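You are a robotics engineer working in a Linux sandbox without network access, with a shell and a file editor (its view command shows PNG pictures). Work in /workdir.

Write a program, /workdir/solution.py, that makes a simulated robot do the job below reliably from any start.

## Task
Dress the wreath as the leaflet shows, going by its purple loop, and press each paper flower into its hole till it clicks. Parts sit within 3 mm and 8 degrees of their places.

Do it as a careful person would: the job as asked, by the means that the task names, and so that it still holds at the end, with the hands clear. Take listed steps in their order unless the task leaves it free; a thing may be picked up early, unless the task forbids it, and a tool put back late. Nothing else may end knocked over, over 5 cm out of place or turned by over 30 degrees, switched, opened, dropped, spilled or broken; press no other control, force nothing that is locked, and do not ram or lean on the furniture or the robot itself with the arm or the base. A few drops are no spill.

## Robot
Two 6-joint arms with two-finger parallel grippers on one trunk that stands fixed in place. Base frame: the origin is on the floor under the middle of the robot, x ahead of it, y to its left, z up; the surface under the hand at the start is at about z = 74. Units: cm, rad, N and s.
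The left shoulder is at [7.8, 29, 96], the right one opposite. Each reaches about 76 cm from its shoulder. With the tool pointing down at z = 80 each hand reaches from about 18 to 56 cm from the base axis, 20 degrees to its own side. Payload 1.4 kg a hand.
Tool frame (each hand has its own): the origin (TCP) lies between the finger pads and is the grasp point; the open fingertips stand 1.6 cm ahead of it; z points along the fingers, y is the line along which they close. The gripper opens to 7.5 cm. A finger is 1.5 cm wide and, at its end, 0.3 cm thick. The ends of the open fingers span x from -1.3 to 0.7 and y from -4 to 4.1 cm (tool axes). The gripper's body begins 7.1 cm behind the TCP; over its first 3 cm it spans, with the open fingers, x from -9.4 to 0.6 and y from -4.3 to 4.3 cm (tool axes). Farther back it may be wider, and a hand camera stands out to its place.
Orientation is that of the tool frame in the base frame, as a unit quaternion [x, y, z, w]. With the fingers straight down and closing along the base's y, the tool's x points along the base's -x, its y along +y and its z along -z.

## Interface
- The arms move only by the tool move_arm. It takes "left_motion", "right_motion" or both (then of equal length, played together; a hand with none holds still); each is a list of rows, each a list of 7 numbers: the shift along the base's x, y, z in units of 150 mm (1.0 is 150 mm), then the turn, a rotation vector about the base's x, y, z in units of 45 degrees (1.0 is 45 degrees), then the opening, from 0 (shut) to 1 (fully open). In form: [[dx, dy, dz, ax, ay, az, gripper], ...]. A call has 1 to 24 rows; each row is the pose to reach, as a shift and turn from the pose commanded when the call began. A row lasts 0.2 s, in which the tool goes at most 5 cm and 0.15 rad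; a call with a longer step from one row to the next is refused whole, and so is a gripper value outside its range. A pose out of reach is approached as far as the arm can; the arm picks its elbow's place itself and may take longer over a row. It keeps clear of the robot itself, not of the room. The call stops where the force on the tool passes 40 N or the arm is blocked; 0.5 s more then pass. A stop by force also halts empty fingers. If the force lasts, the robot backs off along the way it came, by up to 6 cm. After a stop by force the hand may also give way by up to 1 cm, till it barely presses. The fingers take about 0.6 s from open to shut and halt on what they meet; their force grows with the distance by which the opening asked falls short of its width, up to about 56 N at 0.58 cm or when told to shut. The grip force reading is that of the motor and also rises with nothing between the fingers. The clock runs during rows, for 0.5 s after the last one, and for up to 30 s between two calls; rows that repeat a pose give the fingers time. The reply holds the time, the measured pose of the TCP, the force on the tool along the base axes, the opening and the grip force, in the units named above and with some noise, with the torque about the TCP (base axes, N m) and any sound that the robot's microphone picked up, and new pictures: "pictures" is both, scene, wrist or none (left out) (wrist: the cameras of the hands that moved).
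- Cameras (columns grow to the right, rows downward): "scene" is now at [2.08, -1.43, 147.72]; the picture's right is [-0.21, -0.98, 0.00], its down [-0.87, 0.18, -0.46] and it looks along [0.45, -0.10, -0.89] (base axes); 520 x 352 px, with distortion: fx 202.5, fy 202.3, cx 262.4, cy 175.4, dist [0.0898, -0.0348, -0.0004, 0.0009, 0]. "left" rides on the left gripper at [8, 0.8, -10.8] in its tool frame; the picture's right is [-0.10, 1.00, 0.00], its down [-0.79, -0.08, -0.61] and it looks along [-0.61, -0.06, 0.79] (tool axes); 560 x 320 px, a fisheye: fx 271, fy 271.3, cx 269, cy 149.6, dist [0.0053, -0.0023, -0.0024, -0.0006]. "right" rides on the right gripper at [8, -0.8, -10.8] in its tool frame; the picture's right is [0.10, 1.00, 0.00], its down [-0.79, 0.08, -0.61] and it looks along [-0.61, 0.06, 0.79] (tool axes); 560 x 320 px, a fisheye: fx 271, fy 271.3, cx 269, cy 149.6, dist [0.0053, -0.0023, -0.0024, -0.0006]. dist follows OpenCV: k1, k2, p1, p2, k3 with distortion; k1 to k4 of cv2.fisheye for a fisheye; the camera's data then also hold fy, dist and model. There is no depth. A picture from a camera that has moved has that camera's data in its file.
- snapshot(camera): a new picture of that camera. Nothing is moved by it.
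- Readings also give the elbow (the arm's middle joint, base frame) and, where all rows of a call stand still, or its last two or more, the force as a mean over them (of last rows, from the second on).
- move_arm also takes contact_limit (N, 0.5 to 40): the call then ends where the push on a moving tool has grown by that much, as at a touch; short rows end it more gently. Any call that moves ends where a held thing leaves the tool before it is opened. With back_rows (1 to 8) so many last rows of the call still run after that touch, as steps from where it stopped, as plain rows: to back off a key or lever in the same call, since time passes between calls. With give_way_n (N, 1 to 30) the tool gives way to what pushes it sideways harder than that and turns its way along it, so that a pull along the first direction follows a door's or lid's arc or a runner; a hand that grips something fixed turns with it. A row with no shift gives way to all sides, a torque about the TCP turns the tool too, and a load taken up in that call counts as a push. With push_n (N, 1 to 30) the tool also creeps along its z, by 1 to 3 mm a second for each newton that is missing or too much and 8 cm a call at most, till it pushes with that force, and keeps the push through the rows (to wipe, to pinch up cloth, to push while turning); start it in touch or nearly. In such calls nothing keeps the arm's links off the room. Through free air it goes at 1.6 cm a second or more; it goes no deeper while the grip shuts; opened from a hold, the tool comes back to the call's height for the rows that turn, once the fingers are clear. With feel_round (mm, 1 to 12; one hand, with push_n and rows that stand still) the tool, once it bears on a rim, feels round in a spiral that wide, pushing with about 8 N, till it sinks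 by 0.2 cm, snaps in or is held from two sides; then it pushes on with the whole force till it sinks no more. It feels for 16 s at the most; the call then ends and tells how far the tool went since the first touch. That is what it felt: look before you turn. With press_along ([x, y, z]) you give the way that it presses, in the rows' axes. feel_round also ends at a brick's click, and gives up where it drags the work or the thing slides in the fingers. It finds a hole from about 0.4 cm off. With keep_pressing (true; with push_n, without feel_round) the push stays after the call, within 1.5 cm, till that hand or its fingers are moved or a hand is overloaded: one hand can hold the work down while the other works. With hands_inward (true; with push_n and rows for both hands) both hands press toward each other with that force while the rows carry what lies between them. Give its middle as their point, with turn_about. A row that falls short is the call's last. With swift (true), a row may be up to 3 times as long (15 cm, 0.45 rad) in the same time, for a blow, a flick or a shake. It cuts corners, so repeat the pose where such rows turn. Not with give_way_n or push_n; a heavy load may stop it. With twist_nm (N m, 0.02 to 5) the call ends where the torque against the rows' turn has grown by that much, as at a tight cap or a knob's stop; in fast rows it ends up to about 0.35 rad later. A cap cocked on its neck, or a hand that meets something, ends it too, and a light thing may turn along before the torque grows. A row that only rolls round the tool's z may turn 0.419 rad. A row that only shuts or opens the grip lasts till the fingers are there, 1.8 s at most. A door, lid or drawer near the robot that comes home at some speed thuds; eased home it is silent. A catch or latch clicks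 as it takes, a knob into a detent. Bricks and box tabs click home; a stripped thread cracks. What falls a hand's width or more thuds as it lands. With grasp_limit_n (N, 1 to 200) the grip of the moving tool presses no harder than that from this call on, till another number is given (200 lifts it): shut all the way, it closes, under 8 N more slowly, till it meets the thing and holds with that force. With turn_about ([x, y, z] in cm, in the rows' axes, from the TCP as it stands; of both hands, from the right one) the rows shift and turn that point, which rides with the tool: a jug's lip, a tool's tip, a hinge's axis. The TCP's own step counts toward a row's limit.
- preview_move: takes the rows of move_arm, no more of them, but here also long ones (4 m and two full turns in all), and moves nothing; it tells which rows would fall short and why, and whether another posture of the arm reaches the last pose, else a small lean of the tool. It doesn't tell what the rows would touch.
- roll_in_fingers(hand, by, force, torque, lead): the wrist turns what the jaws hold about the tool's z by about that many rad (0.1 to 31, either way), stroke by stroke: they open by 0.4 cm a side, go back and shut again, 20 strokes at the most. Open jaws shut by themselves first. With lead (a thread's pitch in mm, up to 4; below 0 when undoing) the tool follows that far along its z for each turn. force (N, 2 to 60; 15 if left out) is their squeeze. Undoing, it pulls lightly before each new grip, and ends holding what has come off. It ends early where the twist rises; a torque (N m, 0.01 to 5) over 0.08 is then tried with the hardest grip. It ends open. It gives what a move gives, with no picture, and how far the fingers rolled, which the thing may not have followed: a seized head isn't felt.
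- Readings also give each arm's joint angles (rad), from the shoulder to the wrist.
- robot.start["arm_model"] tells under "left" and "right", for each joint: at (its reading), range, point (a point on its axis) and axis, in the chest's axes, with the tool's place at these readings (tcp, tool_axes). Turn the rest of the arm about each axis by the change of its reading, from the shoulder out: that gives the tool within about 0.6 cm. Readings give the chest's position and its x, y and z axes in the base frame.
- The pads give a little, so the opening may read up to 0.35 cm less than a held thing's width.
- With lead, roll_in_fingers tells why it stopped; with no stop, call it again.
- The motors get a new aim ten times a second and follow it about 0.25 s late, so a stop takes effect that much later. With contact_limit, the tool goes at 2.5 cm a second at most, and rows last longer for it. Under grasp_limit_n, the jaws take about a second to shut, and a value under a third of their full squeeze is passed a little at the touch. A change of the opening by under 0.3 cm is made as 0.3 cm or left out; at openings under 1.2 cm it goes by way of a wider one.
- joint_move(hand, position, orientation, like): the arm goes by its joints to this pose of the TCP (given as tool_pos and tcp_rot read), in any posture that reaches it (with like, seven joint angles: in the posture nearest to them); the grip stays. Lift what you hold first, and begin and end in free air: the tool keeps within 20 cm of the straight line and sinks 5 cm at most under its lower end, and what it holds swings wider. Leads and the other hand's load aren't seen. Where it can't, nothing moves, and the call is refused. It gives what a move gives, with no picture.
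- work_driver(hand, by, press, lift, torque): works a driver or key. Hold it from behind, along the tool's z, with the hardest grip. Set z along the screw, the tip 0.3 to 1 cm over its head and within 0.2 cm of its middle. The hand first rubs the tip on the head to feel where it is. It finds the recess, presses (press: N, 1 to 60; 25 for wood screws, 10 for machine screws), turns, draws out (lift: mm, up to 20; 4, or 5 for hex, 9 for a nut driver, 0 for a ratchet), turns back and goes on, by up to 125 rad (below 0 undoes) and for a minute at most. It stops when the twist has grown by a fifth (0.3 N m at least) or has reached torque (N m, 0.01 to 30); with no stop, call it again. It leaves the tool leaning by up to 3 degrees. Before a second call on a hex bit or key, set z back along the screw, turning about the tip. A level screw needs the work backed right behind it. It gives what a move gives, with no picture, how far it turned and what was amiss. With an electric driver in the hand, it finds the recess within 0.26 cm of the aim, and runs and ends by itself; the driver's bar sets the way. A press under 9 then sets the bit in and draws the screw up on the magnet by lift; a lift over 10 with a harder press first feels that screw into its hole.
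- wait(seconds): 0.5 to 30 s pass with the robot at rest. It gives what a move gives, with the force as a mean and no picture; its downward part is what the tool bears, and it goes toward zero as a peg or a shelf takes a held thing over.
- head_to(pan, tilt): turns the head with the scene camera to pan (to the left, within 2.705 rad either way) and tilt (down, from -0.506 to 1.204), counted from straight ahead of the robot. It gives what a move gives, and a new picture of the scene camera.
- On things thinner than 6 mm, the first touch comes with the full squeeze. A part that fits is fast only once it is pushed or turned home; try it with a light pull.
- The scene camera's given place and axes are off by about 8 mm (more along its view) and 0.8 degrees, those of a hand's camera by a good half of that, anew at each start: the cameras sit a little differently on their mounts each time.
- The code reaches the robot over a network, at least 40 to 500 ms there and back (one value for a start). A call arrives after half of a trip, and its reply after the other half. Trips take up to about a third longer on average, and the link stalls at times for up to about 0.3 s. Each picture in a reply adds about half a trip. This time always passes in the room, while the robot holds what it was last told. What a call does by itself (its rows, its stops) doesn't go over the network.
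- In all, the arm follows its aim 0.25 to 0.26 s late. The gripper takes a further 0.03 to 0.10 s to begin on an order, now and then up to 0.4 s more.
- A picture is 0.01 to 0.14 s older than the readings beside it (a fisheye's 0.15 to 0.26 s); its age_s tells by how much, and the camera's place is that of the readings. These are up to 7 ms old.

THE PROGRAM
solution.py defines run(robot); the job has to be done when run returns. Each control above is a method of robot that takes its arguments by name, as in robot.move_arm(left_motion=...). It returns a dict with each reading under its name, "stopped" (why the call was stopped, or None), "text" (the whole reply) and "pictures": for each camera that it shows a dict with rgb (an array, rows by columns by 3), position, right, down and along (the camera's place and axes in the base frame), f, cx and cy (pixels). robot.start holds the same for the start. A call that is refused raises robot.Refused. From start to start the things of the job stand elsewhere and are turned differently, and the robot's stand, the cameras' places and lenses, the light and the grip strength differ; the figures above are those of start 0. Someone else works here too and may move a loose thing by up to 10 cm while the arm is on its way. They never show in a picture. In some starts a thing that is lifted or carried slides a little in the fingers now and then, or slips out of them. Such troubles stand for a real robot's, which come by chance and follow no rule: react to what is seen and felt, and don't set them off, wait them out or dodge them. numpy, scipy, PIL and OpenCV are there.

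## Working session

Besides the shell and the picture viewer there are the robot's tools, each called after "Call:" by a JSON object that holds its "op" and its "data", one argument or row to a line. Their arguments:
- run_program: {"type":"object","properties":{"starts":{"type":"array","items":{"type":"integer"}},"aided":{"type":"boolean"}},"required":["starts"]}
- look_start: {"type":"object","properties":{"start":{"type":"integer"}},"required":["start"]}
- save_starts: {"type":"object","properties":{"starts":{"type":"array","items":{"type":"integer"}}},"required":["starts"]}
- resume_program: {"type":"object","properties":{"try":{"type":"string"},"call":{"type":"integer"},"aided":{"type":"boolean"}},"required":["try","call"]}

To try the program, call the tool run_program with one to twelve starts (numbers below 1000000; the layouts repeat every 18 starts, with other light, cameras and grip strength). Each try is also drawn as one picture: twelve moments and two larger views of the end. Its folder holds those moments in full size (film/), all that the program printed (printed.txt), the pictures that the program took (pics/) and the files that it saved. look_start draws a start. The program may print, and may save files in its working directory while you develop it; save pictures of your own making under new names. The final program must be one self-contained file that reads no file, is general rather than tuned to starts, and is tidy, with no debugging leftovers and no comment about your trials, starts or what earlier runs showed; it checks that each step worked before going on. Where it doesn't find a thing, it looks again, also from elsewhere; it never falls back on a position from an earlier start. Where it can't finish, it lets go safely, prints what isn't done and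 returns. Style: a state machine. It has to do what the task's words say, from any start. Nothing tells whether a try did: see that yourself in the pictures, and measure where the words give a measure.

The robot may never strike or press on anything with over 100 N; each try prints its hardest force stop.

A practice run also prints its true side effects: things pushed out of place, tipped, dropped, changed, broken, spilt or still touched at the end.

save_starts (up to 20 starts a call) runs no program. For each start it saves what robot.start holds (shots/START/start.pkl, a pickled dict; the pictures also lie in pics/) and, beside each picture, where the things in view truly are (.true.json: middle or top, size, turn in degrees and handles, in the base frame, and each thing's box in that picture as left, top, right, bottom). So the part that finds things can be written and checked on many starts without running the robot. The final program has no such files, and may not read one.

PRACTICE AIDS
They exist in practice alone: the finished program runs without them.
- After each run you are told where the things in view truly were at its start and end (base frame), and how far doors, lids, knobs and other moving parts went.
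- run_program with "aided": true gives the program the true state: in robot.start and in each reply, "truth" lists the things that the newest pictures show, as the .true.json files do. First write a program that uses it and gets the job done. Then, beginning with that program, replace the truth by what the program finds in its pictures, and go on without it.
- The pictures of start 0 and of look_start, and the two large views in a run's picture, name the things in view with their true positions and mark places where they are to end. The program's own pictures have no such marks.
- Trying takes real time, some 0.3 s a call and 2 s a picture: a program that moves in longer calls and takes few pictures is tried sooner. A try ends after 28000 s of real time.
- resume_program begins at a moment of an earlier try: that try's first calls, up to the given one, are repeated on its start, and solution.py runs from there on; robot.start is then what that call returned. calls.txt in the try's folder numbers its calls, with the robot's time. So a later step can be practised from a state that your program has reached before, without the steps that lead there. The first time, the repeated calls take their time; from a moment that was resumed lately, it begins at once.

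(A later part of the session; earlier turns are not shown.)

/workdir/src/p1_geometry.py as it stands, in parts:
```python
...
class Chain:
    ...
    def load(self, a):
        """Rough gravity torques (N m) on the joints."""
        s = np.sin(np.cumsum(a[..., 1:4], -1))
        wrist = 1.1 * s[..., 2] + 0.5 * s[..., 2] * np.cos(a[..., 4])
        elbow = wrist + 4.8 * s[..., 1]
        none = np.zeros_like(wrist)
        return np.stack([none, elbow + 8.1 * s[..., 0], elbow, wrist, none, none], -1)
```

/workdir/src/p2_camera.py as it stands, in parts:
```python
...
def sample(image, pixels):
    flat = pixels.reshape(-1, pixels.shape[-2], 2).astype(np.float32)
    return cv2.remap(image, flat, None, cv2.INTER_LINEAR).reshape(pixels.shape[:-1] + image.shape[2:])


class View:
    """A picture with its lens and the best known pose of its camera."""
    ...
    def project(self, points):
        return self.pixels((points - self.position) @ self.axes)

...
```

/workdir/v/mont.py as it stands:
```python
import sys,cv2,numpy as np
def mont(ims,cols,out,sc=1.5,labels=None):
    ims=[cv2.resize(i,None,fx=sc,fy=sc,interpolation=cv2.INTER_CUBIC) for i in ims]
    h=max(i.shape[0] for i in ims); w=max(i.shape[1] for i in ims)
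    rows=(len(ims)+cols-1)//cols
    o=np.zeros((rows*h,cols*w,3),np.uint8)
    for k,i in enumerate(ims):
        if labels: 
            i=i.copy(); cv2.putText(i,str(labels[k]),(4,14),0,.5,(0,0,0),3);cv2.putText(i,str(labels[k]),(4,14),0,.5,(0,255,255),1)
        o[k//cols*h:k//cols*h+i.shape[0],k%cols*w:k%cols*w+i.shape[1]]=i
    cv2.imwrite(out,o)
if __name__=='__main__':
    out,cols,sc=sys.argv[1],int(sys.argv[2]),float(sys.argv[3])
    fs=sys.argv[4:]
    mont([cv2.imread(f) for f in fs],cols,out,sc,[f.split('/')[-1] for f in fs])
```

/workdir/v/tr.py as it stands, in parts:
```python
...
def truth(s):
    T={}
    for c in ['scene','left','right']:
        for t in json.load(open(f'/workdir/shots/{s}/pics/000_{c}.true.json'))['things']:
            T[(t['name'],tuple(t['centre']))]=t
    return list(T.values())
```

```bash
cd /workdir; cat dev/e7.py; echo ------; cat dev/e9.py; echo -----; cat v/an19.py; echo ----; cat v/load.py v/pics.py v/tr.py; echo; cat v/an16.py
```

```text
def insertion(link, R, side, t, ring, k, offsets):
    arm = link.arms[side]; fp = np.array(t['centre']); M = stance(bearing(fp - arm.chain.base), np.radians(30)); foot, top = t['foot_top_z']
    arm.set_grip(7.5, rest=0); g = np.r_[fp[:2], top - 1.3]; hop(arm, arm.solve(g + [0, 0, 9], M), rest=3); arm.look(); t = tell(R, fp)
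    if t['tilt']: return
    fp = np.array(t['centre']); g = np.r_[fp[:2], top - 1.3]; R.note('=====', side, t['name'], fp, foot)
    arm.line(g, M, step=1.2, rest=2); state(link, R, side, 'down'); arm.look(); tell(R, fp)
    arm.set_grip(0, rest=6, grasp_limit_n=20); state(link, R, side, 'grip'); v = arm.look(); t = tell(R, fp)
    p, M1 = arm.pose(); tip = M1.T @ (np.r_[t['centre'][:2], foot] - p); tip[1] = 0; ax = M1.T @ UP; R.note('tip in tool', tip)
    arm.line(g + [0, 0, 9], M, step=2)
    H = hole_places(ring)[k]; M = stance(bearing(H - arm.chain.base), np.radians(30)); fwd = unit((H - arm.chain.base) * [1, 1, 0]); left = np.cross(UP, fwd)
    hop(arm, arm.solve(H + [0, 0, 7] - M @ tip, M)); arm.line(H + [0, 0, 1.2] + .6 * fwd - M @ tip, M, step=1.5, rest=2); e1 = np.eye(6)[1]; inside = False
    for off in offsets:
        v = arm.look(); p, M1 = arm.pose(); W = near(R, p, 'leafy'); Hs = hole_places(true_ring(W))
        px, _, q = locate_peg(v, p + M1 @ tip, M1 @ ax); tip2 = M1.T @ (v.position + v.rays(px) * norm(p + M1 @ tip - v.position) - p)
        E = v.on_level(find_eyelets(v), RING_TOP); D = E[:, None] - Hs; j = norm(D).argmin(1); D = D[np.arange(len(E)), j]; w = (norm(D) < 1) / (1 + norm(E - Hs[k]) ** 2)
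        H = Hs[k] + w @ D / w.sum(); R.note('--- off', off, 'tip moved', tip2 - tip, q, 'eyelet-H', H - Hs[k], k in j); tip = tip2
        aim = H + off[0] * fwd + off[1] * left
        for _ in range(2):
            p, M1 = arm.pose(); J = arm.jacobian(tip); x = np.linalg.solve(J[:, [1, 3, 4]], aim - p - M1 @ tip)
            rest = arm.land(np.array([0, 0, 0, x[1], x[2], 0]), .002)
        R.note('landed', rest[3:5] * 1000, 'height', float((p + M1 @ tip)[2] - RING_TOP))
        p, M1 = arm.pose(); J = arm.jacobian(tip); goal = (RING_TOP - .8 - (p + M1 @ tip)[2]) / J[2, 1]
        a0 = arm.angles; arm.send([a0 + e1 * goal * f + arm._lead(a0, e1) for f in (0, .25, .5, .75, 1)], rest=2)
        state(link, R, side, 'stroke'); p, M1 = arm.pose(); d = p + M1 @ tip - H; R.note('tip - H (fwd,left,up)', np.array([d @ fwd, d @ left, d[2]]), 'joints moved', (arm.angles - a0) * 1000, goal * 1000)
        v = arm.look(); t = tell(R, H); inside = t['centre'][2] - t['size'][2] / 2 < RING_TOP - .45 and t['tilt'] < 15
        if inside: break
        px, _, q = locate_peg(v, p + M1 @ tip, M1 @ ax); s = v.on_level(px, RING_TOP); tip2 = M1.T @ (s - p); R.note('touch: seen', np.array([(s - H) @ fwd, (s - H) @ left]), 'tip change', tip2 - tip, q); tip = tip2
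        a0 = arm.angles; arm.send([a0 - e1 * .025 + arm._lead(a0, -e1)] * 2, rest=2)
    if inside:
        for f in (3, 6, 9, 12, 16, 20, 25):
            arm.press(tip, [np.array([0, 0, -f * u]) for u in (.8, 1)], rest=3); state(link, R, side, f'press {f}'); click = 'click' in link.state['text']; arm.look(); tell(R, H)
            if click: break
        arm.press(tip, [np.array([0, 0, -f * u]) for u in (.5, 0)], rest=1); state(link, R, side, 'eased')
    arm.set_grip(6.5); p, _ = arm.pose(); arm.line(p + [0, 0, 8], step=2, rest=2); arm.look(); tell(R, H)
def run(robot):
    R = Logged(robot)
    try:
        link = Link(R)
        for s in SIDES: link.arms[s].resume()
        for s in SIDES: park(link, s)
        for pan, tilt in ((0, 1.05), (.6, 1.), (-.6, 1.), (0, .7)): link.call('head_to', pan=pan, tilt=tilt)
        T = [t for t in R.start['truth'] if 'head' in t['name']]; filled = []
        for side in SIDES:
            arm = link.arms[side]; ring = calibrate_truth(link, R, side)
            mine = [t for t in T if (t['centre'][1] - ring[1]) * arm.sense > 0]
            for t in sorted(mine, key=lambda t: t['centre'][0]):
                fp = np.array(t['centre']); h0 = bearing(fp - arm.chain.base)
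                h, L, d = grid(h0 + np.radians(np.arange(-110, 111, 10)), np.radians([10, 20, 30, 40]), [11., 14.])
                M = stance(h, L); p = fp - d[:, None] * M[:, :, 2]; a = arm.solve(p, M); cam = p + M @ arm.mount[0]
                ok = (arm.chain.room(a) > .1) & (p[:, 2] > 84.5) & (cam[:, 0] > 19) & (np.maximum(cam[:, 0], p[:, 0]) < ring[0] + 18)
                cost = np.abs(L - .45) + .03 * d + 9 * ~ok
                for want in (-.7, .7):
                    i = np.argmin(cost + np.abs(h - h0 - want))
                    if ok[i]: r = hop(arm, a[i], rest=4); arm.look(); R.note('VIEW', side, t['name'][:5], t['tilt'], fp, r)
            used = []
            for t in mine:
                fp = np.array(t['centre']); d = fp - arm.chain.base; M = stance(bearing(d), np.radians(30)); cam = fp + M @ [8, 0, -10.8]
                if t['tilt'] or not 33 < norm(d[:2]) < 59 or t['name'] in used or len(used) >= 2: continue
                if min(norm(np.array(u['centre'])[:2] - cam[:2]) for u in T) < 5.5: continue
                used.append(t['name']); Hs = hole_places(ring)
                k = np.argmin(np.abs(norm(Hs - arm.chain.base) - (56, 44)[len(used) - 1]) + np.abs(Hs[:, 1] - ring[1] - 9 * arm.sense) / 3 + 99 * np.array([any(norm(h - u) < 6 for u in filled) for h in Hs]))
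                filled.append(Hs[k]); insertion(link, R, side, t, ring, k, [(0, 1.1), (0, 0), (0, 0), (0, 0), (0.2, 0), (-.2, 0)][len(used) - 1:])
            park(link, side)
        A, B = link.arms['left'], link.arms['right']; c = np.array([35, 11, 93.]); N = stance(np.pi / 2, np.radians(52))
        for M in (stance(0, 0), stance(-np.pi / 2, 0)):
            hop(A, A.solve(c, M)); hop(B, B.solve(c + [0, -25, 4] - N @ B.mount[0], N), rest=4); B.look(); R.note('HAND')
            park(link, 'right')
    except Exception: R.note(traceback.format_exc())
    finally: R.save()
------
def insertion(link, R, side, t, ring, k, offsets):
    arm = link.arms[side]; fp = np.array(t['centre']); M = stance(bearing(fp - arm.chain.base), np.radians(30)); foot, top = t['foot_top_z']
    arm.set_grip(7.5, rest=0); g = np.r_[fp[:2], top - 1.3]; hop(arm, arm.solve(g + [0, 0, 9], M), rest=3); arm.look(); t = tell(R, fp)
    if t['tilt']: return
    fp = np.array(t['centre']); g = np.r_[fp[:2], top - 1.3]; R.note('=====', side, t['name'], fp, foot)
    arm.line(g, M, step=1.2, rest=2); state(link, R, side, 'down'); arm.look(); tell(R, fp)
    arm.set_grip(0, rest=6, grasp_limit_n=20); state(link, R, side, 'grip'); v = arm.look(); t = tell(R, fp)
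    p, M1 = arm.pose(); tip = M1.T @ (np.r_[t['centre'][:2], foot] - p); tip[1] = 0; tip -= M1.T @ UP * -.3; ax = M1.T @ UP; R.note('tip in tool', tip)
    arm.line(g + [0, 0, 9], M, step=2)
    H = hole_places(ring)[k]; M = stance(bearing(H - arm.chain.base), np.radians(30)); fwd = unit((H - arm.chain.base) * [1, 1, 0]); left = np.cross(UP, fwd)
    hop(arm, arm.solve(H + [0, 0, 7] - M @ tip, M)); arm.line(H + [0, 0, 1.2] + .6 * fwd - M @ tip, M, step=1.5, rest=2); e1 = np.eye(6)[1]; inside = False
    for off in offsets:
        v = arm.look(); p, M1 = arm.pose(); W = near(R, p, 'leafy'); Hs = hole_places(true_ring(W))
        px, _, q = locate_peg(v, p + M1 @ tip, M1 @ ax); tip2 = M1.T @ (v.position + v.rays(px) * norm(p + M1 @ tip - v.position) - p)
        E = v.on_level(find_eyelets(v), RING_TOP); D = E[:, None] - Hs; j = norm(D).argmin(1); D = D[np.arange(len(E)), j]; w = (norm(D) < 1) / (1 + norm(E - Hs[k]) ** 2)
        H = Hs[k] + w @ D / w.sum(); R.note('--- off', off, 'tip moved', tip2 - tip, q, 'eyelet-H', H - Hs[k], k in j); tip = tip2
        aim = H + off[0] * fwd + off[1] * left
        for _ in range(2):
            p, M1 = arm.pose(); J = arm.jacobian(tip); x = np.linalg.solve(J[:, [1, 3, 4]], aim - p - M1 @ tip)
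            rest = arm.land(np.array([0, 0, 0, x[1], x[2], 0]), .002)
        R.note('landed', rest[3:5] * 1000, 'height', float((p + M1 @ tip)[2] - RING_TOP))
        p, M1 = arm.pose(); J = arm.jacobian(tip); goal = (RING_TOP - .8 - (p + M1 @ tip)[2]) / J[2, 1]
        a0 = arm.angles; arm.send([a0 + e1 * goal * f + arm._lead(a0, e1) for f in (0, .25, .5, .75, 1)], rest=2)
        state(link, R, side, 'stroke'); p, M1 = arm.pose(); d = p + M1 @ tip - H; R.note('tip - H (fwd,left,up)', np.array([d @ fwd, d @ left, d[2]]), 'joints moved', (arm.angles - a0) * 1000, goal * 1000)
        v = arm.look(); t = tell(R, H); inside = t['centre'][2] - t['size'][2] / 2 < RING_TOP - .35 and t['tilt'] < 15
        if inside: break
        px, _, q = locate_peg(v, p + M1 @ tip, M1 @ ax); s = v.on_level(px, RING_TOP); tip2 = M1.T @ (s - p); R.note('touch: seen', np.array([(s - H) @ fwd, (s - H) @ left]), 'tip change', tip2 - tip, q)
        a0 = arm.angles; arm.send([a0 - e1 * .025 + arm._lead(a0, -e1)] * 2, rest=2)
    if inside:
        for f in (3, 6, 9, 12, 16, 20, 25):
            arm.press(tip, [np.array([0, 0, -f * u]) for u in (.8, 1)], rest=3); state(link, R, side, f'press {f}'); click = 'click' in link.state['text']; arm.look(); tell(R, H)
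            if click: break
        arm.press(tip, [np.array([0, 0, -f * u]) for u in (.5, 0)], rest=1); state(link, R, side, 'eased')
    arm.set_grip(6.5); p, _ = arm.pose(); arm.line(p + [0, 0, 8], step=2, rest=2); arm.look(); tell(R, H)

def run(robot):
    R = Logged(robot)
    try:
        link = restore(R, '010_start3', 281); park(link, 'right'); side = 'left'; arm = link.arms[side]; H = np.array([42.2, 17.8, 76.8])
        def st(tag): state(link, R, side, tag); arm.look(); t = tell(R, H); W = near(R, H, 'leafy'); R.note('   wreath', W['centre'], W['tilt']); return t
        arm.set_grip(0); M = stance(bearing(H - arm.chain.base), np.radians(10)); tip = np.array([0, 0, 1.6]); g = H + [0, 0, 2.4] - M @ tip
        hop(arm, arm.solve(g + [0, 0, 5], M), rest=2); H = np.array(st('over')['centre']); g = H + [0, 0, 2.4] - M @ tip; arm.line(g, M, step=.6, rest=2); st('on top')
        for f in (6, 10, 15, 20, 25, 31):
            arm.press(tip, [np.array([0, 0, -f * u]) for u in (.8, 1)], rest=4); c = 'heard' in link.state['text']; st(f'top {f}')
            if c: break
        arm.line(g + [0, 0, 6], M, step=2, rest=2); H = np.array(st('up')['centre']); arm.set_grip(7.5)
        M = stance(bearing(H - arm.chain.base), np.radians(30)); g = H + [0, 0, .9]; arm.line(g + [0, 0, 5], M); arm.line(g, M, rest=2); arm.set_grip(0, rest=6, grasp_limit_n=20); st('gripped')
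        for dz in (.6, 1.2, 0):
            arm.line(g + [0, 0, dz], M, step=.3, rest=3); st(f'pull {dz}')
        arm.set_grip(6.5); arm.line(g + [0, 0, 8], step=2, rest=2); st('released'); park(link, side)
        side = 'right'; arm = link.arms[side]; H = np.array([46.9, -2.3, 77]); t = near(R, H); ring = true_ring(near(R, H, 'leafy'))
        insertion(link, R, side, t, ring, 1, [(0, 0), (-.2, 0), (.2, 0), (0, .2), (0, -.2)])
        H = np.array(near(R, hole_places(ring)[1])['centre']); M = stance(bearing(H - arm.chain.base), np.radians(30)); g = H + [0, 0, 1.2]; arm.set_grip(7.5); arm.line(g, M, rest=2); arm.set_grip(0, rest=6, grasp_limit_n=20); st('gripped')
        for dz in (.6, 1.2, 0):
            arm.line(g + [0, 0, dz], M, step=.3, rest=3); st(f'pull {dz}')
        arm.set_grip(6.5); arm.line(g + [0, 0, 8], step=2, rest=2); st('released')
    except Exception: R.note(traceback.format_exc())
    finally: R.save()
-----
exec(open('/workdir/v/load.py').read())
import re,time
exec(open('/workdir/dev/exp.py').read())
DATA=[]
for run in ('010_start3','010_start13'):
    N=open(f'/workdir/runs/{run}/notes.txt').read().split('\n')
    V={int(l.split(':')[0]):l for l in N if 'VIEW' in l}; C={int(l.split(':')[0]):l.split()[2] for l in N if 'calib' in l}
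    recent=[]; F={}
    for i,name,k,r,link in replay('/workdir/runs/'+run):
        if name=='snapshot': recent.append(View(r['pictures'][k['camera']],link.arms[k['camera']])); T=r['truth']
        if i in C:
            arm=link.arms[C[i]]; ring=true_ring([t for t in T if 'leafy' in t['name']][0]); vs=recent[-7:]
            got,q=fit_arm(arm,[(v,*m) for v in vs for m in [number_eyelets(v,ring[2])] if m],find_fingertips(vs)); print(run,C[i],q,got-ring,arm.errors[13:])
            arm.errors[13:15]+=ring[:2]-got[:2]
        if i in V:
            fp=np.array(re.search(r'\[(.*)\]',V[i]).group(1).split(),float); t=min(T,key=lambda t:norm(np.array(t['centre'])-fp))
            F.setdefault(tuple(fp),[t,[]])[1].append(recent[-1])
    for fp,(t,vs) in F.items():
        n=t['name'][:4]; col={'peon':'pink','hydr':'blue','chry':'yellow'}.get(n) or max(('red','white'),key=lambda c:Glimpse(vs[0],c,np.array(fp)).seen[0].reshape(33,33)[10:23,10:23].sum())
        DATA.append((run,t,col,vs))
def test(verbose=True):
    ims=[];lab=[]
    for run,t,col,vs in DATA:
        g0=np.array(t['centre'])+[.7,-.5,0]; g0[2]=76.5; t0=time.time(); G=[Glimpse(v,col,g0) for v in vs]; good=[bool(g.good) for g in G]
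        if not all(good): continue
        c,u,sh,q=fit_flower(G,g0); mid=c+(t['size'][2]/2-KINDS[col].waist)*u
        if verbose: print(run[-2:],f'{col:6}',t['tilt'],'->',round(np.degrees(np.arccos(u[2]))),'az',round(np.degrees(bearing(u))),'err',mid-t['centre'],'q %.2f'%q,'sh',norm(sh),'' if all(good) else good,'%.1fs'%(time.time()-t0))
        for g,s in zip(G,sh):
            d=g.draw(c+s,u); ims.append((np.dstack([d[0],np.maximum(g.seen[1],.5*d[1]),g.seen[0]]).reshape(33,33,3)*255).clip(0,255).astype(np.uint8)); lab.append(f"{col[0]}{t['tilt']}")
    mont(ims,10,'/workdir/v/a.png',4,lab)
if __name__=='__main__': test()
----
import glob,pickle,sys,warnings
for f in sorted(glob.glob('/workdir/src/p*.py')): exec(compile(open(f).read(),f,'exec'))
np.set_printoptions(suppress=True,linewidth=220,precision=2)
sys.path.insert(0,'/workdir/v')
from mont import mont
class R0: pass
def replay(run):
    "yields (index,name,kwargs,reply,link)"
    L=pickle.load(open(run+'/log.pkl','rb')); r0=R0(); r0.start=L[0][2]; link=Link(r0)
    for i,e in enumerate(L):
        r=e[2]
        if 'clock' in r:
            link.state=r
            for a in link.arms.values(): a.update()
        yield i,e[0],e[1],r,link
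# python3 v/pics.py run cols scale crop(x0,y0,x1,y1|all) idx...
import sys,pickle,cv2
sys.path.insert(0,'/workdir/v')
from mont import mont
run,cols,sc,crop=sys.argv[1],int(sys.argv[2]),float(sys.argv[3]),sys.argv[4]
L=pickle.load(open(run+'/log.pkl','rb')); ims=[];lab=[]
idx=[]
for a in sys.argv[5:]:
    idx+=list(range(int(a.split('-')[0]),min(len(L),int(a.split('-')[1])+1))) if '-' in a else [int(a)]
for i in idx:
    for c,p in L[i][2].get('pictures',{}).items():
        im=p['rgb'][...,::-1]
        if crop!='all': x0,y0,x1,y1=map(int,crop.split(',')); im=im[y0:y1,x0:x1]
        ims.append(im.copy()); lab.append(f'{i}{c[0]}')
mont(ims,cols,'/workdir/v/a.png',sc,lab)
import json,pickle,numpy as np
def truth(s):
    T={}
    for c in ['scene','left','right']:
        for t in json.load(open(f'/workdir/shots/{s}/pics/000_{c}.true.json'))['things']:
            T[(t['name'],tuple(t['centre']))]=t
    return list(T.values())

exec(open('/workdir/v/load.py').read())
r=R0(); r.start=pickle.load(open('/workdir/shots/3/start.pkl','rb')); link=Link(r)
FINGER=np.array([[.5,1.4,.2],[-.3,1.4,.2],[.45,0,.35],[-.5,0,.35],[-1.5,0,.35],[.3,-1.5,.55],[-1.3,-1.5,.55],[-2.7,-1.5,.55],[.1,-3.2,.75],[-2.1,-3.2,.75],[-4.1,-3.2,.75],[0,-5.5,.9],[-3,-5.5,.9],[-6.2,-5.5,.9]])
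PALM=np.array([[x,y,-8.5,1.6] for x in (-.8,-4.4,-7.8) for y in (-3,3)]+[[-4.4,0,-12,3],[-4.4,0,-16.6,4],[3.5,0,-12,1]])
def spheres(arm,a,o=7.5):
    p,M=arm.chain.forward(a); F=np.vstack([np.c_[FINGER[:,0],s*(o/2+FINGER[:,2]),FINGER[:,1:]] for s in (1,-1)]+[PALM,[8.7,.8*arm.sense,-11.7,2]])
    J=arm.chain.joints(a); ax=(rot(2,a[0])@rot(1,a[1:4].sum()))[:,0]
    return np.vstack([np.c_[p+F[:,:3]@M.T,F[:,3]],np.r_[J[2]-5.5*ax,3.2],np.r_[J[1],4]])
O=pickle.load(open('/workdir/runs/011_start3/preview.pkl','rb')); S=[];Y=[];K=[]
for side,p,M,t in O:
    arm=link.arms[side]
    if t.startswith('every') or 'row 5 (row 5: the arm would meet' in t: S.append(spheres(arm,arm.chain.inverse(p,M))); Y.append(not t.startswith('every')); K.append(t)
S=np.array(S);Y=np.array(Y)
def d(X,W,Z):
    q=np.stack([S[...,0]-X,np.abs(S[...,1])-W,S[...,2]-Z],-1); return (norm(np.maximum(q,0))+np.minimum(q.max(-1),0)-S[...,3])
res=sorted((((d(X,W,Z).min(1)<0)!=Y).sum(),X,W,Z) for X in np.arange(14,20,.5) for W in np.arange(38,48,1.) for Z in np.arange(83,92,.5))
print(res[:10]); D=d(*res[0][1:]); m=D.min(1)
for i in np.where((m<0)!=Y)[0]: print(Y[i],m[i].round(1),D[i].argmin(),S[i,D[i].argmin()].round(1))
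print(np.sort(m[Y])[-8:],np.sort(m[~Y])[:8])
for i,name,k,r,l2 in replay('/workdir/runs/010_start13'):
    if i==5:
        v=View(r['pictures']['scene'])
        for z in (85,87,89): print(z,v.on_level(np.array([[172,370],[630,370],[400,366]])/1.5,z).ravel())
N=open(f'/workdir/runs/010_start3/notes.txt').read().split('\n')
E={l.split()[2]:np.array(eval(l[l.index('['):])) for l in N if 'ERRORS' in l}
for i,name,k,r,l2 in replay('/workdir/runs/010_start3'):
    if i==286:
        l2.arms['right'].errors=E['right']; v=View(r['pictures']['right'],l2.arms['right'])
        for px in [(556,215),(557,287)]:
            dd=v.rays(np.array([130+px[0]/2.6,px[1]/2.6])); print([v.position+dd*(y-v.position[1])/dd[1] for y in (38,40,42)])
def d(X,W,Z,Z0,Rr):
    q=np.stack([S[...,0]-X,np.abs(S[...,1])-W,np.maximum(S[...,2]-Z,Z0-S[...,2])],-1); b=(norm(np.maximum(q,0))+np.minimum(q.max(-1),0)-S[...,3])
    q=np.stack([np.hypot(S[...,0]-6,np.abs(S[...,1])-30)-Rr,S[...,2]-100],-1); return np.minimum(b,norm(np.maximum(q,0))+np.minimum(q.max(-1),0)-S[...,3])
res=sorted((((d(X,W,Z,Z0,Rr).min(1)<0)!=Y).sum(),X,W,Z,Z0,Rr) for X in np.arange(13,19,.5).tolist() for W in range(38,44) for Z in range(84,91) for Z0 in (70,79,81,83) for Rr in (5,7))
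print(res[:6]); D=d(*res[0][1:]); m=D.min(1)
for i in np.where((m<0)!=Y)[0]: print(Y[i],m[i].round(1),D[i].argmin(),S[i,D[i].argmin()].round(1),K[i][60:130])
```

View /workdir/start0/pics/000_scene.png

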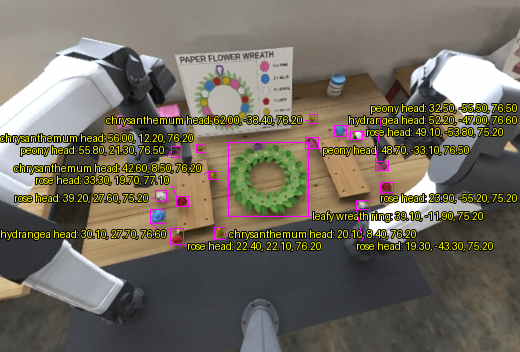

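```bash
cd /workdir; python3 - <<'E'
exec(open('v/tr.py').read())
T=truth(3)
for t in T: print(t)
E
python3 v/pics.py runs/010_start3 2 1.5 all 5 6 7 8
```

```text
{'name': 'leafy wreath ring', 'centre': [43.5, 7.1, 75.2], 'size': [31.3, 33.3, 2.4], 'yaw': -90.0, 'tilt': 0, 'foot_top_z': [74.0, 76.4], 'box': [429, 64, 550, 223]}
{'name': 'peony head', 'centre': [25.5, 29.3, 76.5], 'size': [4.8, 4.8, 5.0], 'yaw': 165.0, 'tilt': 0, 'foot_top_z': [74.0, 79.0]}
{'name': 'rose head', 'centre': [27.4, -33.5, 75.2], 'size': [3.8, 3.8, 4.7], 'yaw': 96.0, 'tilt': 63, 'foot_top_z': [72.5, 78.0], 'box': [289, 6, 329, 40]}
{'name': 'chrysanthemum head', 'centre': [51.0, -32.5, 76.2], 'size': [3.9, 3.9, 4.4], 'yaw': -128.0, 'tilt': 0, 'foot_top_z': [74.0, 78.4], 'box': [279, 172, 304, 196]}
{'name': 'hydrangea head', 'centre': [40.2, 52.8, 76.6], 'size': [4.6, 4.6, 5.2], 'yaw': -50.0, 'tilt': 0, 'foot_top_z': [74.0, 79.2]}
{'name': 'rose head', 'centre': [24.0, -20.7, 76.3], 'size': [3.8, 3.8, 4.7], 'yaw': -177.0, 'tilt': 180, 'foot_top_z': [74.0, 78.7], 'box': [397, -2, 433, 35]}
{'name': 'rose head', 'centre': [34.1, 26.1, 75.2], 'size': [3.8, 3.8, 4.7], 'yaw': -78.0, 'tilt': 63, 'foot_top_z': [72.5, 78.0], 'box': [552, 128, 569, 146]}
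{'name': 'peony head', 'centre': [37.6, -12.2, 75.5], 'size': [4.8, 4.8, 5.0], 'yaw': -60.0, 'tilt': 56, 'foot_top_z': [71.7, 79.3], 'box': [426, 109, 454, 141]}
{'name': 'chrysanthemum head', 'centre': [61.1, 28.1, 76.2], 'size': [3.9, 3.9, 4.4], 'yaw': 28.0, 'tilt': 0, 'foot_top_z': [74.0, 78.4], 'box': [502, 215, 516, 234]}
{'name': 'rose head', 'centre': [38.0, 45.3, 75.2], 'size': [3.8, 3.8, 4.7], 'yaw': 9.0, 'tilt': 63, 'foot_top_z': [72.5, 78.0]}
{'name': 'hydrangea head', 'centre': [40.1, -28.5, 75.6], 'size': [4.6, 4.6, 5.2], 'yaw': 180.0, 'tilt': 56, 'foot_top_z': [71.8, 79.3], 'box': [311, 107, 346, 141]}
{'name': 'rose head', 'centre': [36.6, -38.4, 75.2], 'size': [3.8, 3.8, 4.7], 'yaw': 99.0, 'tilt': 63, 'foot_top_z': [72.5, 78.0], 'box': [242, 76, 278, 105]}
{'name': 'chrysanthemum head', 'centre': [45.1, 48.6, 76.2], 'size': [3.9, 3.9, 4.4], 'yaw': 116.0, 'tilt': 180, 'foot_top_z': [74.0, 78.4], 'box': [565, 172, 575, 188]}
{'name': 'peony head', 'centre': [61.6, -18.0, 76.5], 'size': [4.8, 4.8, 5.0], 'yaw': 68.0, 'tilt': 0, 'foot_top_z': [74.0, 79.0]}
{'name': 'rose head', 'centre': [25.6, 40.1, 75.2], 'size': [3.8, 3.8, 4.7], 'yaw': -119.0, 'tilt': 63, 'foot_top_z': [72.5, 78.0]}
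{'name': 'chrysanthemum head', 'centre': [51.7, 23.6, 76.2], 'size': [3.9, 3.9, 4.4], 'yaw': -29.0, 'tilt': 180, 'foot_top_z': [74.0, 78.4], 'box': [511, 188, 526, 207]}
```

View /workdir/v/a.png

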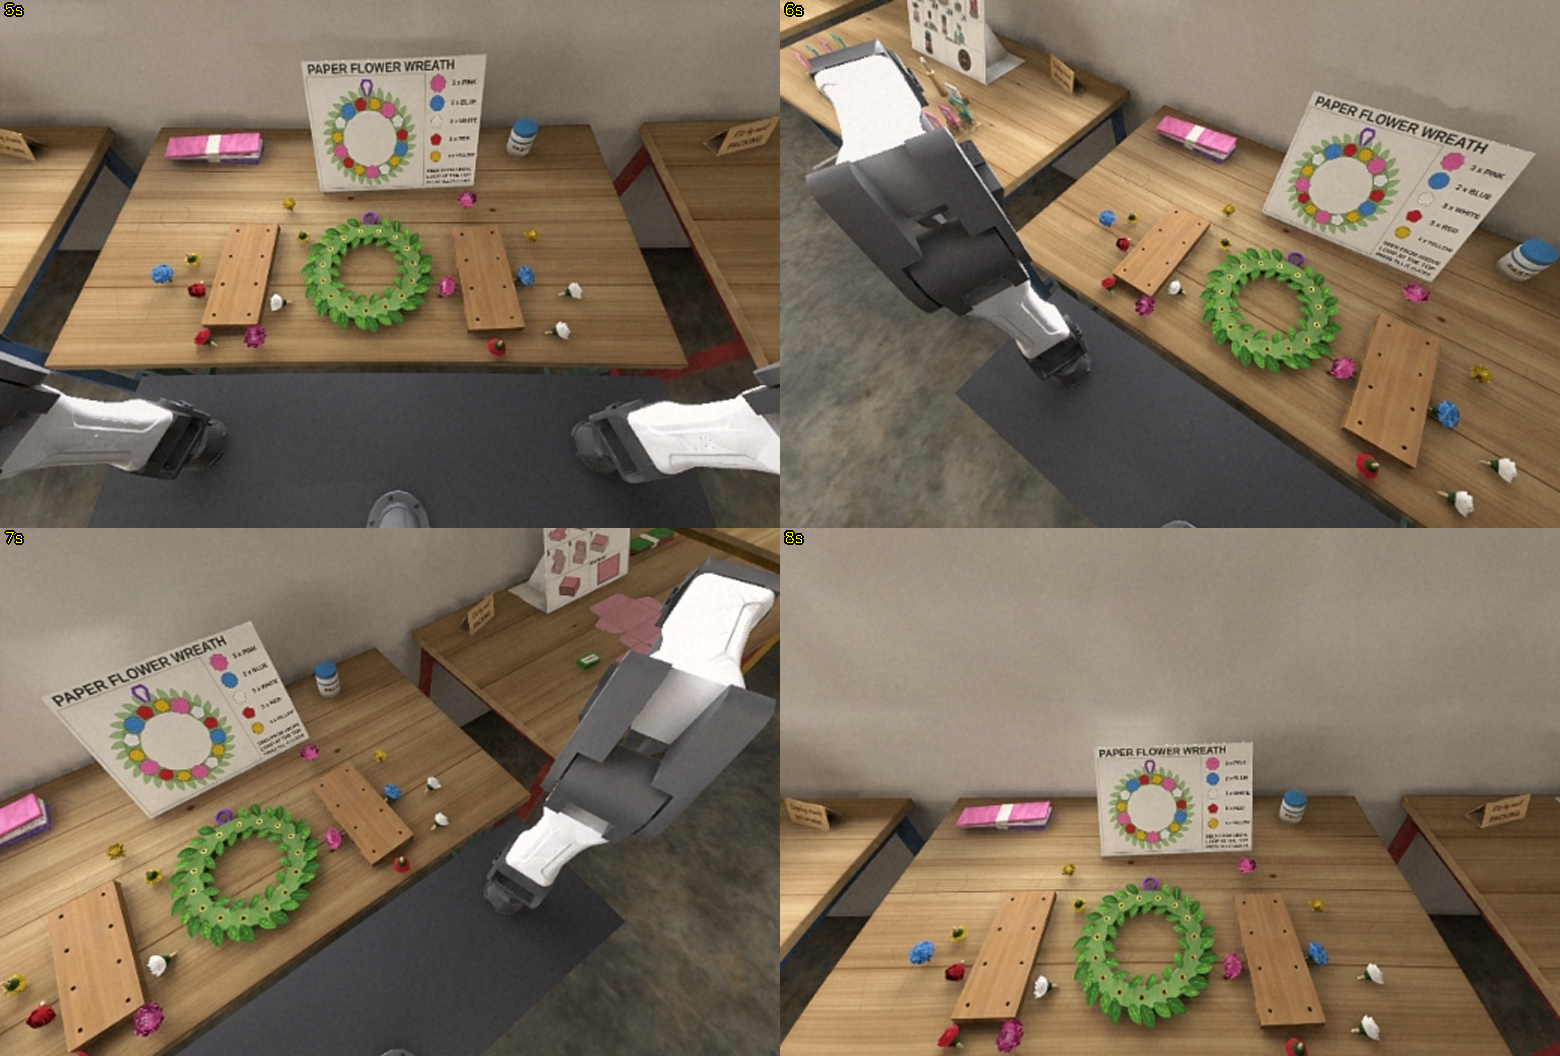

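```bash
cd /workdir; cat v/mont.py; cat > v/s1.py <<'E'
exec(open('/workdir/v/load.py').read())
exec(open('/workdir/v/tr.py').read())
def scene(s): return View(pickle.load(open(f'/workdir/shots/{s}/start.pkl','rb'))['pictures']['scene'])
def parked(run,i=5): return View(pickle.load(open(f'/workdir/runs/{run}/log.pkl','rb'))[i][2]['pictures']['scene'])
X,Y=np.meshgrid(np.arange(95,8,-.25),np.arange(80,-80,-.25),indexing='ij')
def top(v,z,im=None): return sample(v.rgb if im is None else im,v.project(np.dstack([X,Y,0*X+z])))
if __name__=='__main__':
    V=[parked('010_start3'),parked('010_start13'),scene(1),scene(6),scene(8),scene(10)]
    mont([top(v,76.2).clip(0,255).astype(np.uint8)[...,::-1].copy() for v in V],2,'/workdir/v/a.png',1.2,list('abcdef'))
    for s in range(18):
        W=[t for t in truth(s) if 'leafy' in t['name']][0]; print(s,W['centre'][:2],W['yaw']+90,end='; ')
E
python3 v/s1.py
```

```text
import sys,cv2,numpy as np
def mont(ims,cols,out,sc=1.5,labels=None):
    ims=[cv2.resize(i,None,fx=sc,fy=sc,interpolation=cv2.INTER_CUBIC) for i in ims]
    h=max(i.shape[0] for i in ims); w=max(i.shape[1] for i in ims)
    rows=(len(ims)+cols-1)//cols
    o=np.zeros((rows*h,cols*w,3),np.uint8)
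    for k,i in enumerate(ims):
        if labels: 
            i=i.copy(); cv2.putText(i,str(labels[k]),(4,14),0,.5,(0,0,0),3);cv2.putText(i,str(labels[k]),(4,14),0,.5,(0,255,255),1)
        o[k//cols*h:k//cols*h+i.shape[0],k%cols*w:k%cols*w+i.shape[1]]=i
    cv2.imwrite(out,o)
if __name__=='__main__':
    out,cols,sc=sys.argv[1],int(sys.argv[2]),float(sys.argv[3])
    fs=sys.argv[4:]
    mont([cv2.imread(f) for f in fs],cols,out,sc,[f.split('/')[-1] for f in fs])
0 [39.1, -11.9] 2.0; 1 [39.6, -2.4] 178.0; 2 [45.2, -2.9] -4.0; 3 [43.5, 7.1] 0.0; 4 [43.8, -4.1] 92.0; 5 [43.5, -2.9] 0.0; 6 [51.6, 1.9] 2.0; 7 [47.6, -17.9] 4.0; 8 [49.1, 5.3] -5.0; 9 [48.5, -12.9] 0.0; 10 [48.1, -3.6] 0.0; 11 [48.5, 7.1] 0.0; 12 [43.5, 2.1] 0.0; 13 [39.7, 7.2] 0.0; 14 [41.6, -3.6] 1.0; 15 [48.5, -7.9] 0.0; 16 [48.5, -7.9] 0.0; 17 [43.5, -12.9] 0.0; 
```

View /workdir/v/a.png

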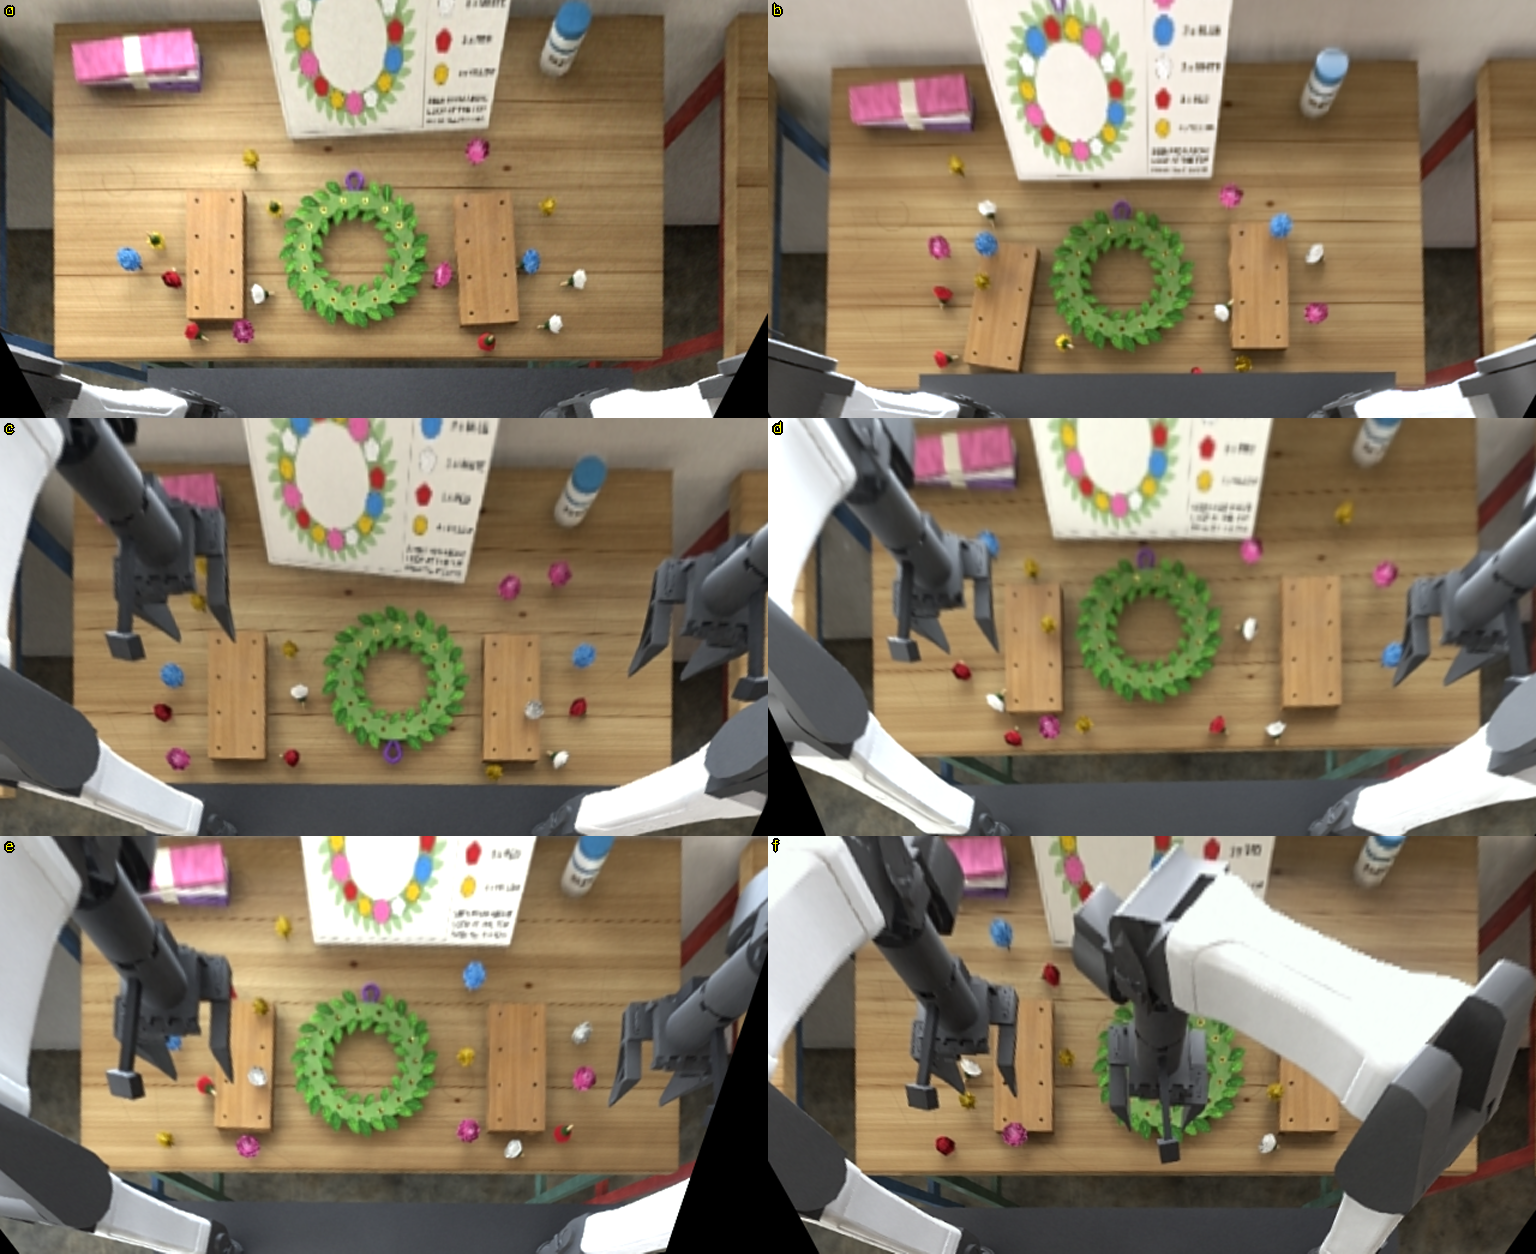

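```bash
cd /workdir; grep -E "=====|grip|--- off|tip - H" runs/010_start3/notes.txt runs/010_start13/notes.txt | cut -c1-150 | head -40
```

```text
runs/010_start3/notes.txt:60: ===== left hydrangea head [40.2 52.8 76.6] 74.0
runs/010_start3/notes.txt:63: grip p [40.26 52.82 77.91] lean 29.91 lag [ -5 -18 -18  19 -14   0] F [1.0, 0.8, 3.3] o 4.4 16.2  
runs/010_start3/notes.txt:68: --- off (0, 1.1) tip moved [-0.3   0.49 -0.13] 0.5152267 eyelet-H [-0.2   0.26  0.  ] True
runs/010_start3/notes.txt:79: tip - H (fwd,left,up) [-0.13  1.11 -0.26] joints moved [-3. 39.  0. -2. -4.  0.] 49.18
runs/010_start3/notes.txt:82: --- off (0, 0) tip moved [0.08 0.06 0.03] 0.6616799 eyelet-H [-0.13  0.15  0.  ] True
runs/010_start3/notes.txt:96: tip - H (fwd,left,up) [-0.07  0.   -0.24] joints moved [-1. 33.  0.  0. -2.  0.] 43.24
runs/010_start3/notes.txt:99: --- off (0, 0) tip moved [-0.12 -0.03 -0.06] 0.6021592 eyelet-H [-0.13  0.21  0.  ] True
runs/010_start3/notes.txt:109: tip - H (fwd,left,up) [ 0.16 -0.04  0.2 ] joints moved [-2. 19.  0. -2. -1.  0.] 38.11
runs/010_start3/notes.txt:112: --- off (0, 0) tip moved [0.17 0.03 0.08] 0.51982653 eyelet-H [-0.    0.22  0.  ] True
runs/010_start3/notes.txt:114: tip - H (fwd,left,up) [-0.02 -0.04 -0.12] joints moved [-1. 22.  0. -2.  0.  0.] 34.86
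runs/010_start3/notes.txt:117: --- off (0.2, 0) tip moved [0.05 0.01 0.03] 0.49425158 eyelet-H [0.01 0.18 0.  ] True
runs/010_start3/notes.txt:120: tip - H (fwd,left,up) [ 0.23  0.03 -0.07] joints moved [ 1. 19.  0. -2.  0.  2.] 32.81
runs/010_start3/notes.txt:123: --- off (-0.2, 0) tip moved [0.06 0.06 0.03] 0.51701653 eyelet-H [-0.14  0.2   0.  ] True
runs/010_start3/notes.txt:127: tip - H (fwd,left,up) [-0.26  0.03 -0.38] joints moved [ 0. 34.  0. -4. -1.  0.] 40.86
runs/010_start3/notes.txt:149: ===== left chrysanthemum head [61.1 28.1 76.2] 74.0
runs/010_start3/notes.txt:152: grip p [61.07 28.21 77.11] lean 30.13 lag [  5 -28  -7   9   8   6] F [-3.6, 1.1, 3.6] o 3.7 16.0  
runs/010_start3/notes.txt:157: --- off (0, 0) tip moved [0.04 0.35 0.02] 0.6574188 eyelet-H [-0.13  0.03  0.  ] True
runs/010_start3/notes.txt:169: tip - H (fwd,left,up) [ 0.17  0.02 -0.37] joints moved [  1.  43.  -2. -16.  -2.   0.] 49.91
runs/010_start3/notes.txt:241: ===== right peony head [ 61.6 -18.   76.5] 74.0
runs/010_start3/notes.txt:244: grip p [ 61.33 -18.07  77.2 ] lean 29.46 lag [ -1 -22  -3  11  -4 -14] F [-4.2, -1.3, 2.8] o 4.55 16.6  
runs/010_start3/notes.txt:249: --- off (0, 1.1) tip moved [0.16 0.14 0.07] 0.8025619 eyelet-H [-0.35 -0.25  0.  ] True
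runs/010_start3/notes.txt:256: tip - H (fwd,left,up) [-0.07  1.12 -0.27] joints moved [ 1. 28.  0. -2.  0.  0.] 38.45
runs/010_start3/notes.txt:259: --- off (0, 0) tip moved [ 0.01 -0.    0.  ] 0.82058954 eyelet-H [-0.26 -0.31  0.  ] True
runs/010_start3/notes.txt:262: tip - H (fwd,left,up) [-0.1  -0.01 -0.28] joints moved [ 0. 41.  0. -3. -2.  0.] 50.16
runs/010_start13/notes.txt:60: ===== left peony head [44.6 45.  76.5] 74.0
runs/010_start13/notes.txt:63: grip p [44.47 44.88 77.53] lean 29.78 lag [ -1 -18  -8  12   2  -2] F [-2.1, 0.3, 3.6] o 4.59 16.0  
runs/010_start13/notes.txt:68: --- off (0, 1.1) tip moved [-0.18  0.31 -0.07] 0.8578859 eyelet-H [-0.13  0.33  0.  ] True
runs/010_start13/notes.txt:78: tip - H (fwd,left,up) [-0.12  1.04 -0.14] joints moved [ 0. 26.  0. -2.  2.  0.] 39.61
runs/010_start13/notes.txt:81: --- off (0, 0) tip moved [-0.03  0.01 -0.02] 0.7786516 eyelet-H [0.07 0.11 0.  ] True
runs/010_start13/notes.txt:89: tip - H (fwd,left,up) [ 0.01 -0.    0.03] joints moved [ 2. 26.  0. -2.  1.  0.] 41.92
runs/010_start13/notes.txt:92: --- off (0, 0) tip moved [-0.03 -0.02 -0.02] 0.81836206 eyelet-H [0.09 0.18 0.  ] True
runs/010_start13/notes.txt:95: tip - H (fwd,left,up) [ 0.04 -0.08  0.06] joints moved [ 0. 31.  2. -2.  2.  0.] 49.0
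runs/010_start13/notes.txt:98: --- off (0, 0) tip moved [ 0.16 -0.03  0.08] 0.8639729 eyelet-H [0.06 0.14 0.  ] True
runs/010_start13/notes.txt:104: tip - H (fwd,left,up) [-0.17 -0.11 -0.55] joints moved [-1. 33.  0. -3.  0.  0.] 36.95
runs/010_start13/notes.txt:126: ===== left hydrangea head [44.8 34.8 77.4] 74.8
runs/010_start13/notes.txt:129: grip p [44.58 34.79 78.5 ] lean 29.93 lag [  4 -18  -2   5   9   8] F [-2.9, 0.1, 3.5] o 4.28 16.1  
runs/010_start13/notes.txt:134: --- off (0, 0) tip moved [-0.16  0.23 -0.06] 0.84498066 eyelet-H [-0.06  0.2   0.  ] True
runs/010_start13/notes.txt:136: tip - H (fwd,left,up) [-0.12 -0.04 -0.25] joints moved [ 0. 35.  0. -2.  0.  0.] 48.85
runs/010_start13/notes.txt:139: --- off (0, 0) tip moved [0.01 0.03 0.01] 0.8291415 eyelet-H [0.02 0.32 0.  ] False
runs/010_start13/notes.txt:143: tip - H (fwd,left,up) [-0.22 -0.06 -0.62] joints moved [ 0. 44.  1. -8.  2.  0.] 46.47
```

```bash
cd /workdir; python3 v/pics.py runs/010_start3 4 1.5 150,0,410,240 63 68 79 82 152 157 244 249; cp v/a.png v/b.png; python3 v/pics.py runs/010_start13 4 1.5 150,0,410,240 63 68 81 104; python3 -c "
import cv2,numpy as np
cv2.imwrite('v/a.png',np.vstack([cv2.imread('v/b.png'),cv2.imread('v/a.png')]))"; sed -n 1,200p runs/010_start3/notes.txt | grep -n -A2 "stroke" | cut -c1-170 | head -40
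```

```text
28:79: stroke p [53.13 10.04 79.57] lean 27.26 lag [ -3 -34   4  -2  -4   0] F [-4.6, 1.9, 4.2] o 4.37 16.5  
29-79: tip - H (fwd,left,up) [-0.13  1.11 -0.26] joints moved [-3. 39.  0. -2. -4.  0.] 49.18
30-80:    truth hydra [53.1, 10.1, 78.5] tilt 9 foot 75.5 wreath [43.5, 7.1] -90.0
--
34:96: stroke p [53.1   8.98 79.43] lean 28.21 lag [ -1 -35   4   0  -2   0] F [-8.4, 3.0, 3.8] o 4.37 16.4  
35-96: tip - H (fwd,left,up) [-0.07  0.   -0.24] joints moved [-1. 33.  0.  0. -2.  0.] 43.24
36-97:    truth hydra [53.0, 8.9, 78.4] tilt 6 foot 75.5 wreath [43.5, 7.1] -90.0
--
40:109: stroke p [53.54  8.83 79.53] lean 29.28 lag [ -2 -44   4  -2  -1   0] F [-3.7, 2.2, 4.8] o 4.37 16.4  
41-109: tip - H (fwd,left,up) [ 0.16 -0.04  0.2 ] joints moved [-2. 19.  0. -2. -1.  0.] 38.11
42-110:    truth hydra [53.5, 8.7, 78.5] tilt 6 foot 75.6 wreath [43.5, 7.1] -90.0
--
46:114: stroke p [53.4   8.93 79.56] lean 28.88 lag [ -1 -37   4  -2   0   0] F [-7.1, 3.1, 4.2] o 4.37 15.9  
47-114: tip - H (fwd,left,up) [-0.02 -0.04 -0.12] joints moved [-1. 22.  0. -2.  0.  0.] 34.86
48-115:    truth hydra [53.4, 8.8, 78.5] tilt 6 foot 75.6 wreath [43.5, 7.1] -90.0
--
52:120: stroke p [53.51  8.97 79.53] lean 28.99 lag [  1 -38   4  -2   0   2] F [-1.3, 0.8, 5.1] o 4.37 16.6  
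53-120: tip - H (fwd,left,up) [ 0.23  0.03 -0.07] joints moved [ 1. 19.  0. -2.  0.  2.] 32.81
54-121:    truth hydra [53.4, 8.9, 78.5] tilt 6 foot 75.6 wreath [43.5, 7.1] -90.0
--
58:127: stroke p [53.02  9.1  79.2 ] lean 27.7 lag [  0 -31   4  -4  -1   0] F [-6.3, 3.1, 2.7] o 4.37 16.1  
59-127: tip - H (fwd,left,up) [-0.26  0.03 -0.38] joints moved [ 0. 34.  0. -4. -1.  0.] 40.86
60-128:    truth hydra [52.9, 9.0, 78.2] tilt 6 foot 75.3 wreath [43.5, 7.1] -90.0
--
86:169: stroke p [43.31 17.55 78.98] lean 27.37 lag [  1 -26   2 -16  -2   0] F [-3.8, 1.2, 3.1] o 3.7 16.6  
87-169: tip - H (fwd,left,up) [ 0.17  0.02 -0.37] joints moved [  1.  43.  -2. -16.  -2.   0.] 49.91
88-170:    truth chrys [43.0, 17.5, 77.8] tilt 9 foot 75.3 wreath [43.0, 7.1] -90.0
--
130:256: stroke p [46.55 -1.32 79.26] lean 27.48 lag [  1 -34   4  -2   0   0] F [-2.8, -2.4, 4.8] o 4.55 16.9  
131-256: tip - H (fwd,left,up) [-0.07  1.12 -0.27] joints moved [ 1. 28.  0. -2.  0.  0.] 38.45
132-257:    truth peony [46.4, -1.4, 78.4] tilt 7 foot 75.5 wreath [42.6, 7.5] -88.0
--
136:262: stroke p [47.41 -1.97 79.01] lean 27.99 lag [  0 -33   4  -3  -2   0] F [-6.1, -3.4, 3.6] o 4.55 16.8  
137-262: tip - H (fwd,left,up) [-0.1  -0.01 -0.28] joints moved [ 0. 41.  0. -3. -2.  0.] 50.16
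138-263:    truth peony [47.3, -2.0, 78.1] tilt 4 foot 75.4 wreath [42.6, 7.5] -88.0
```

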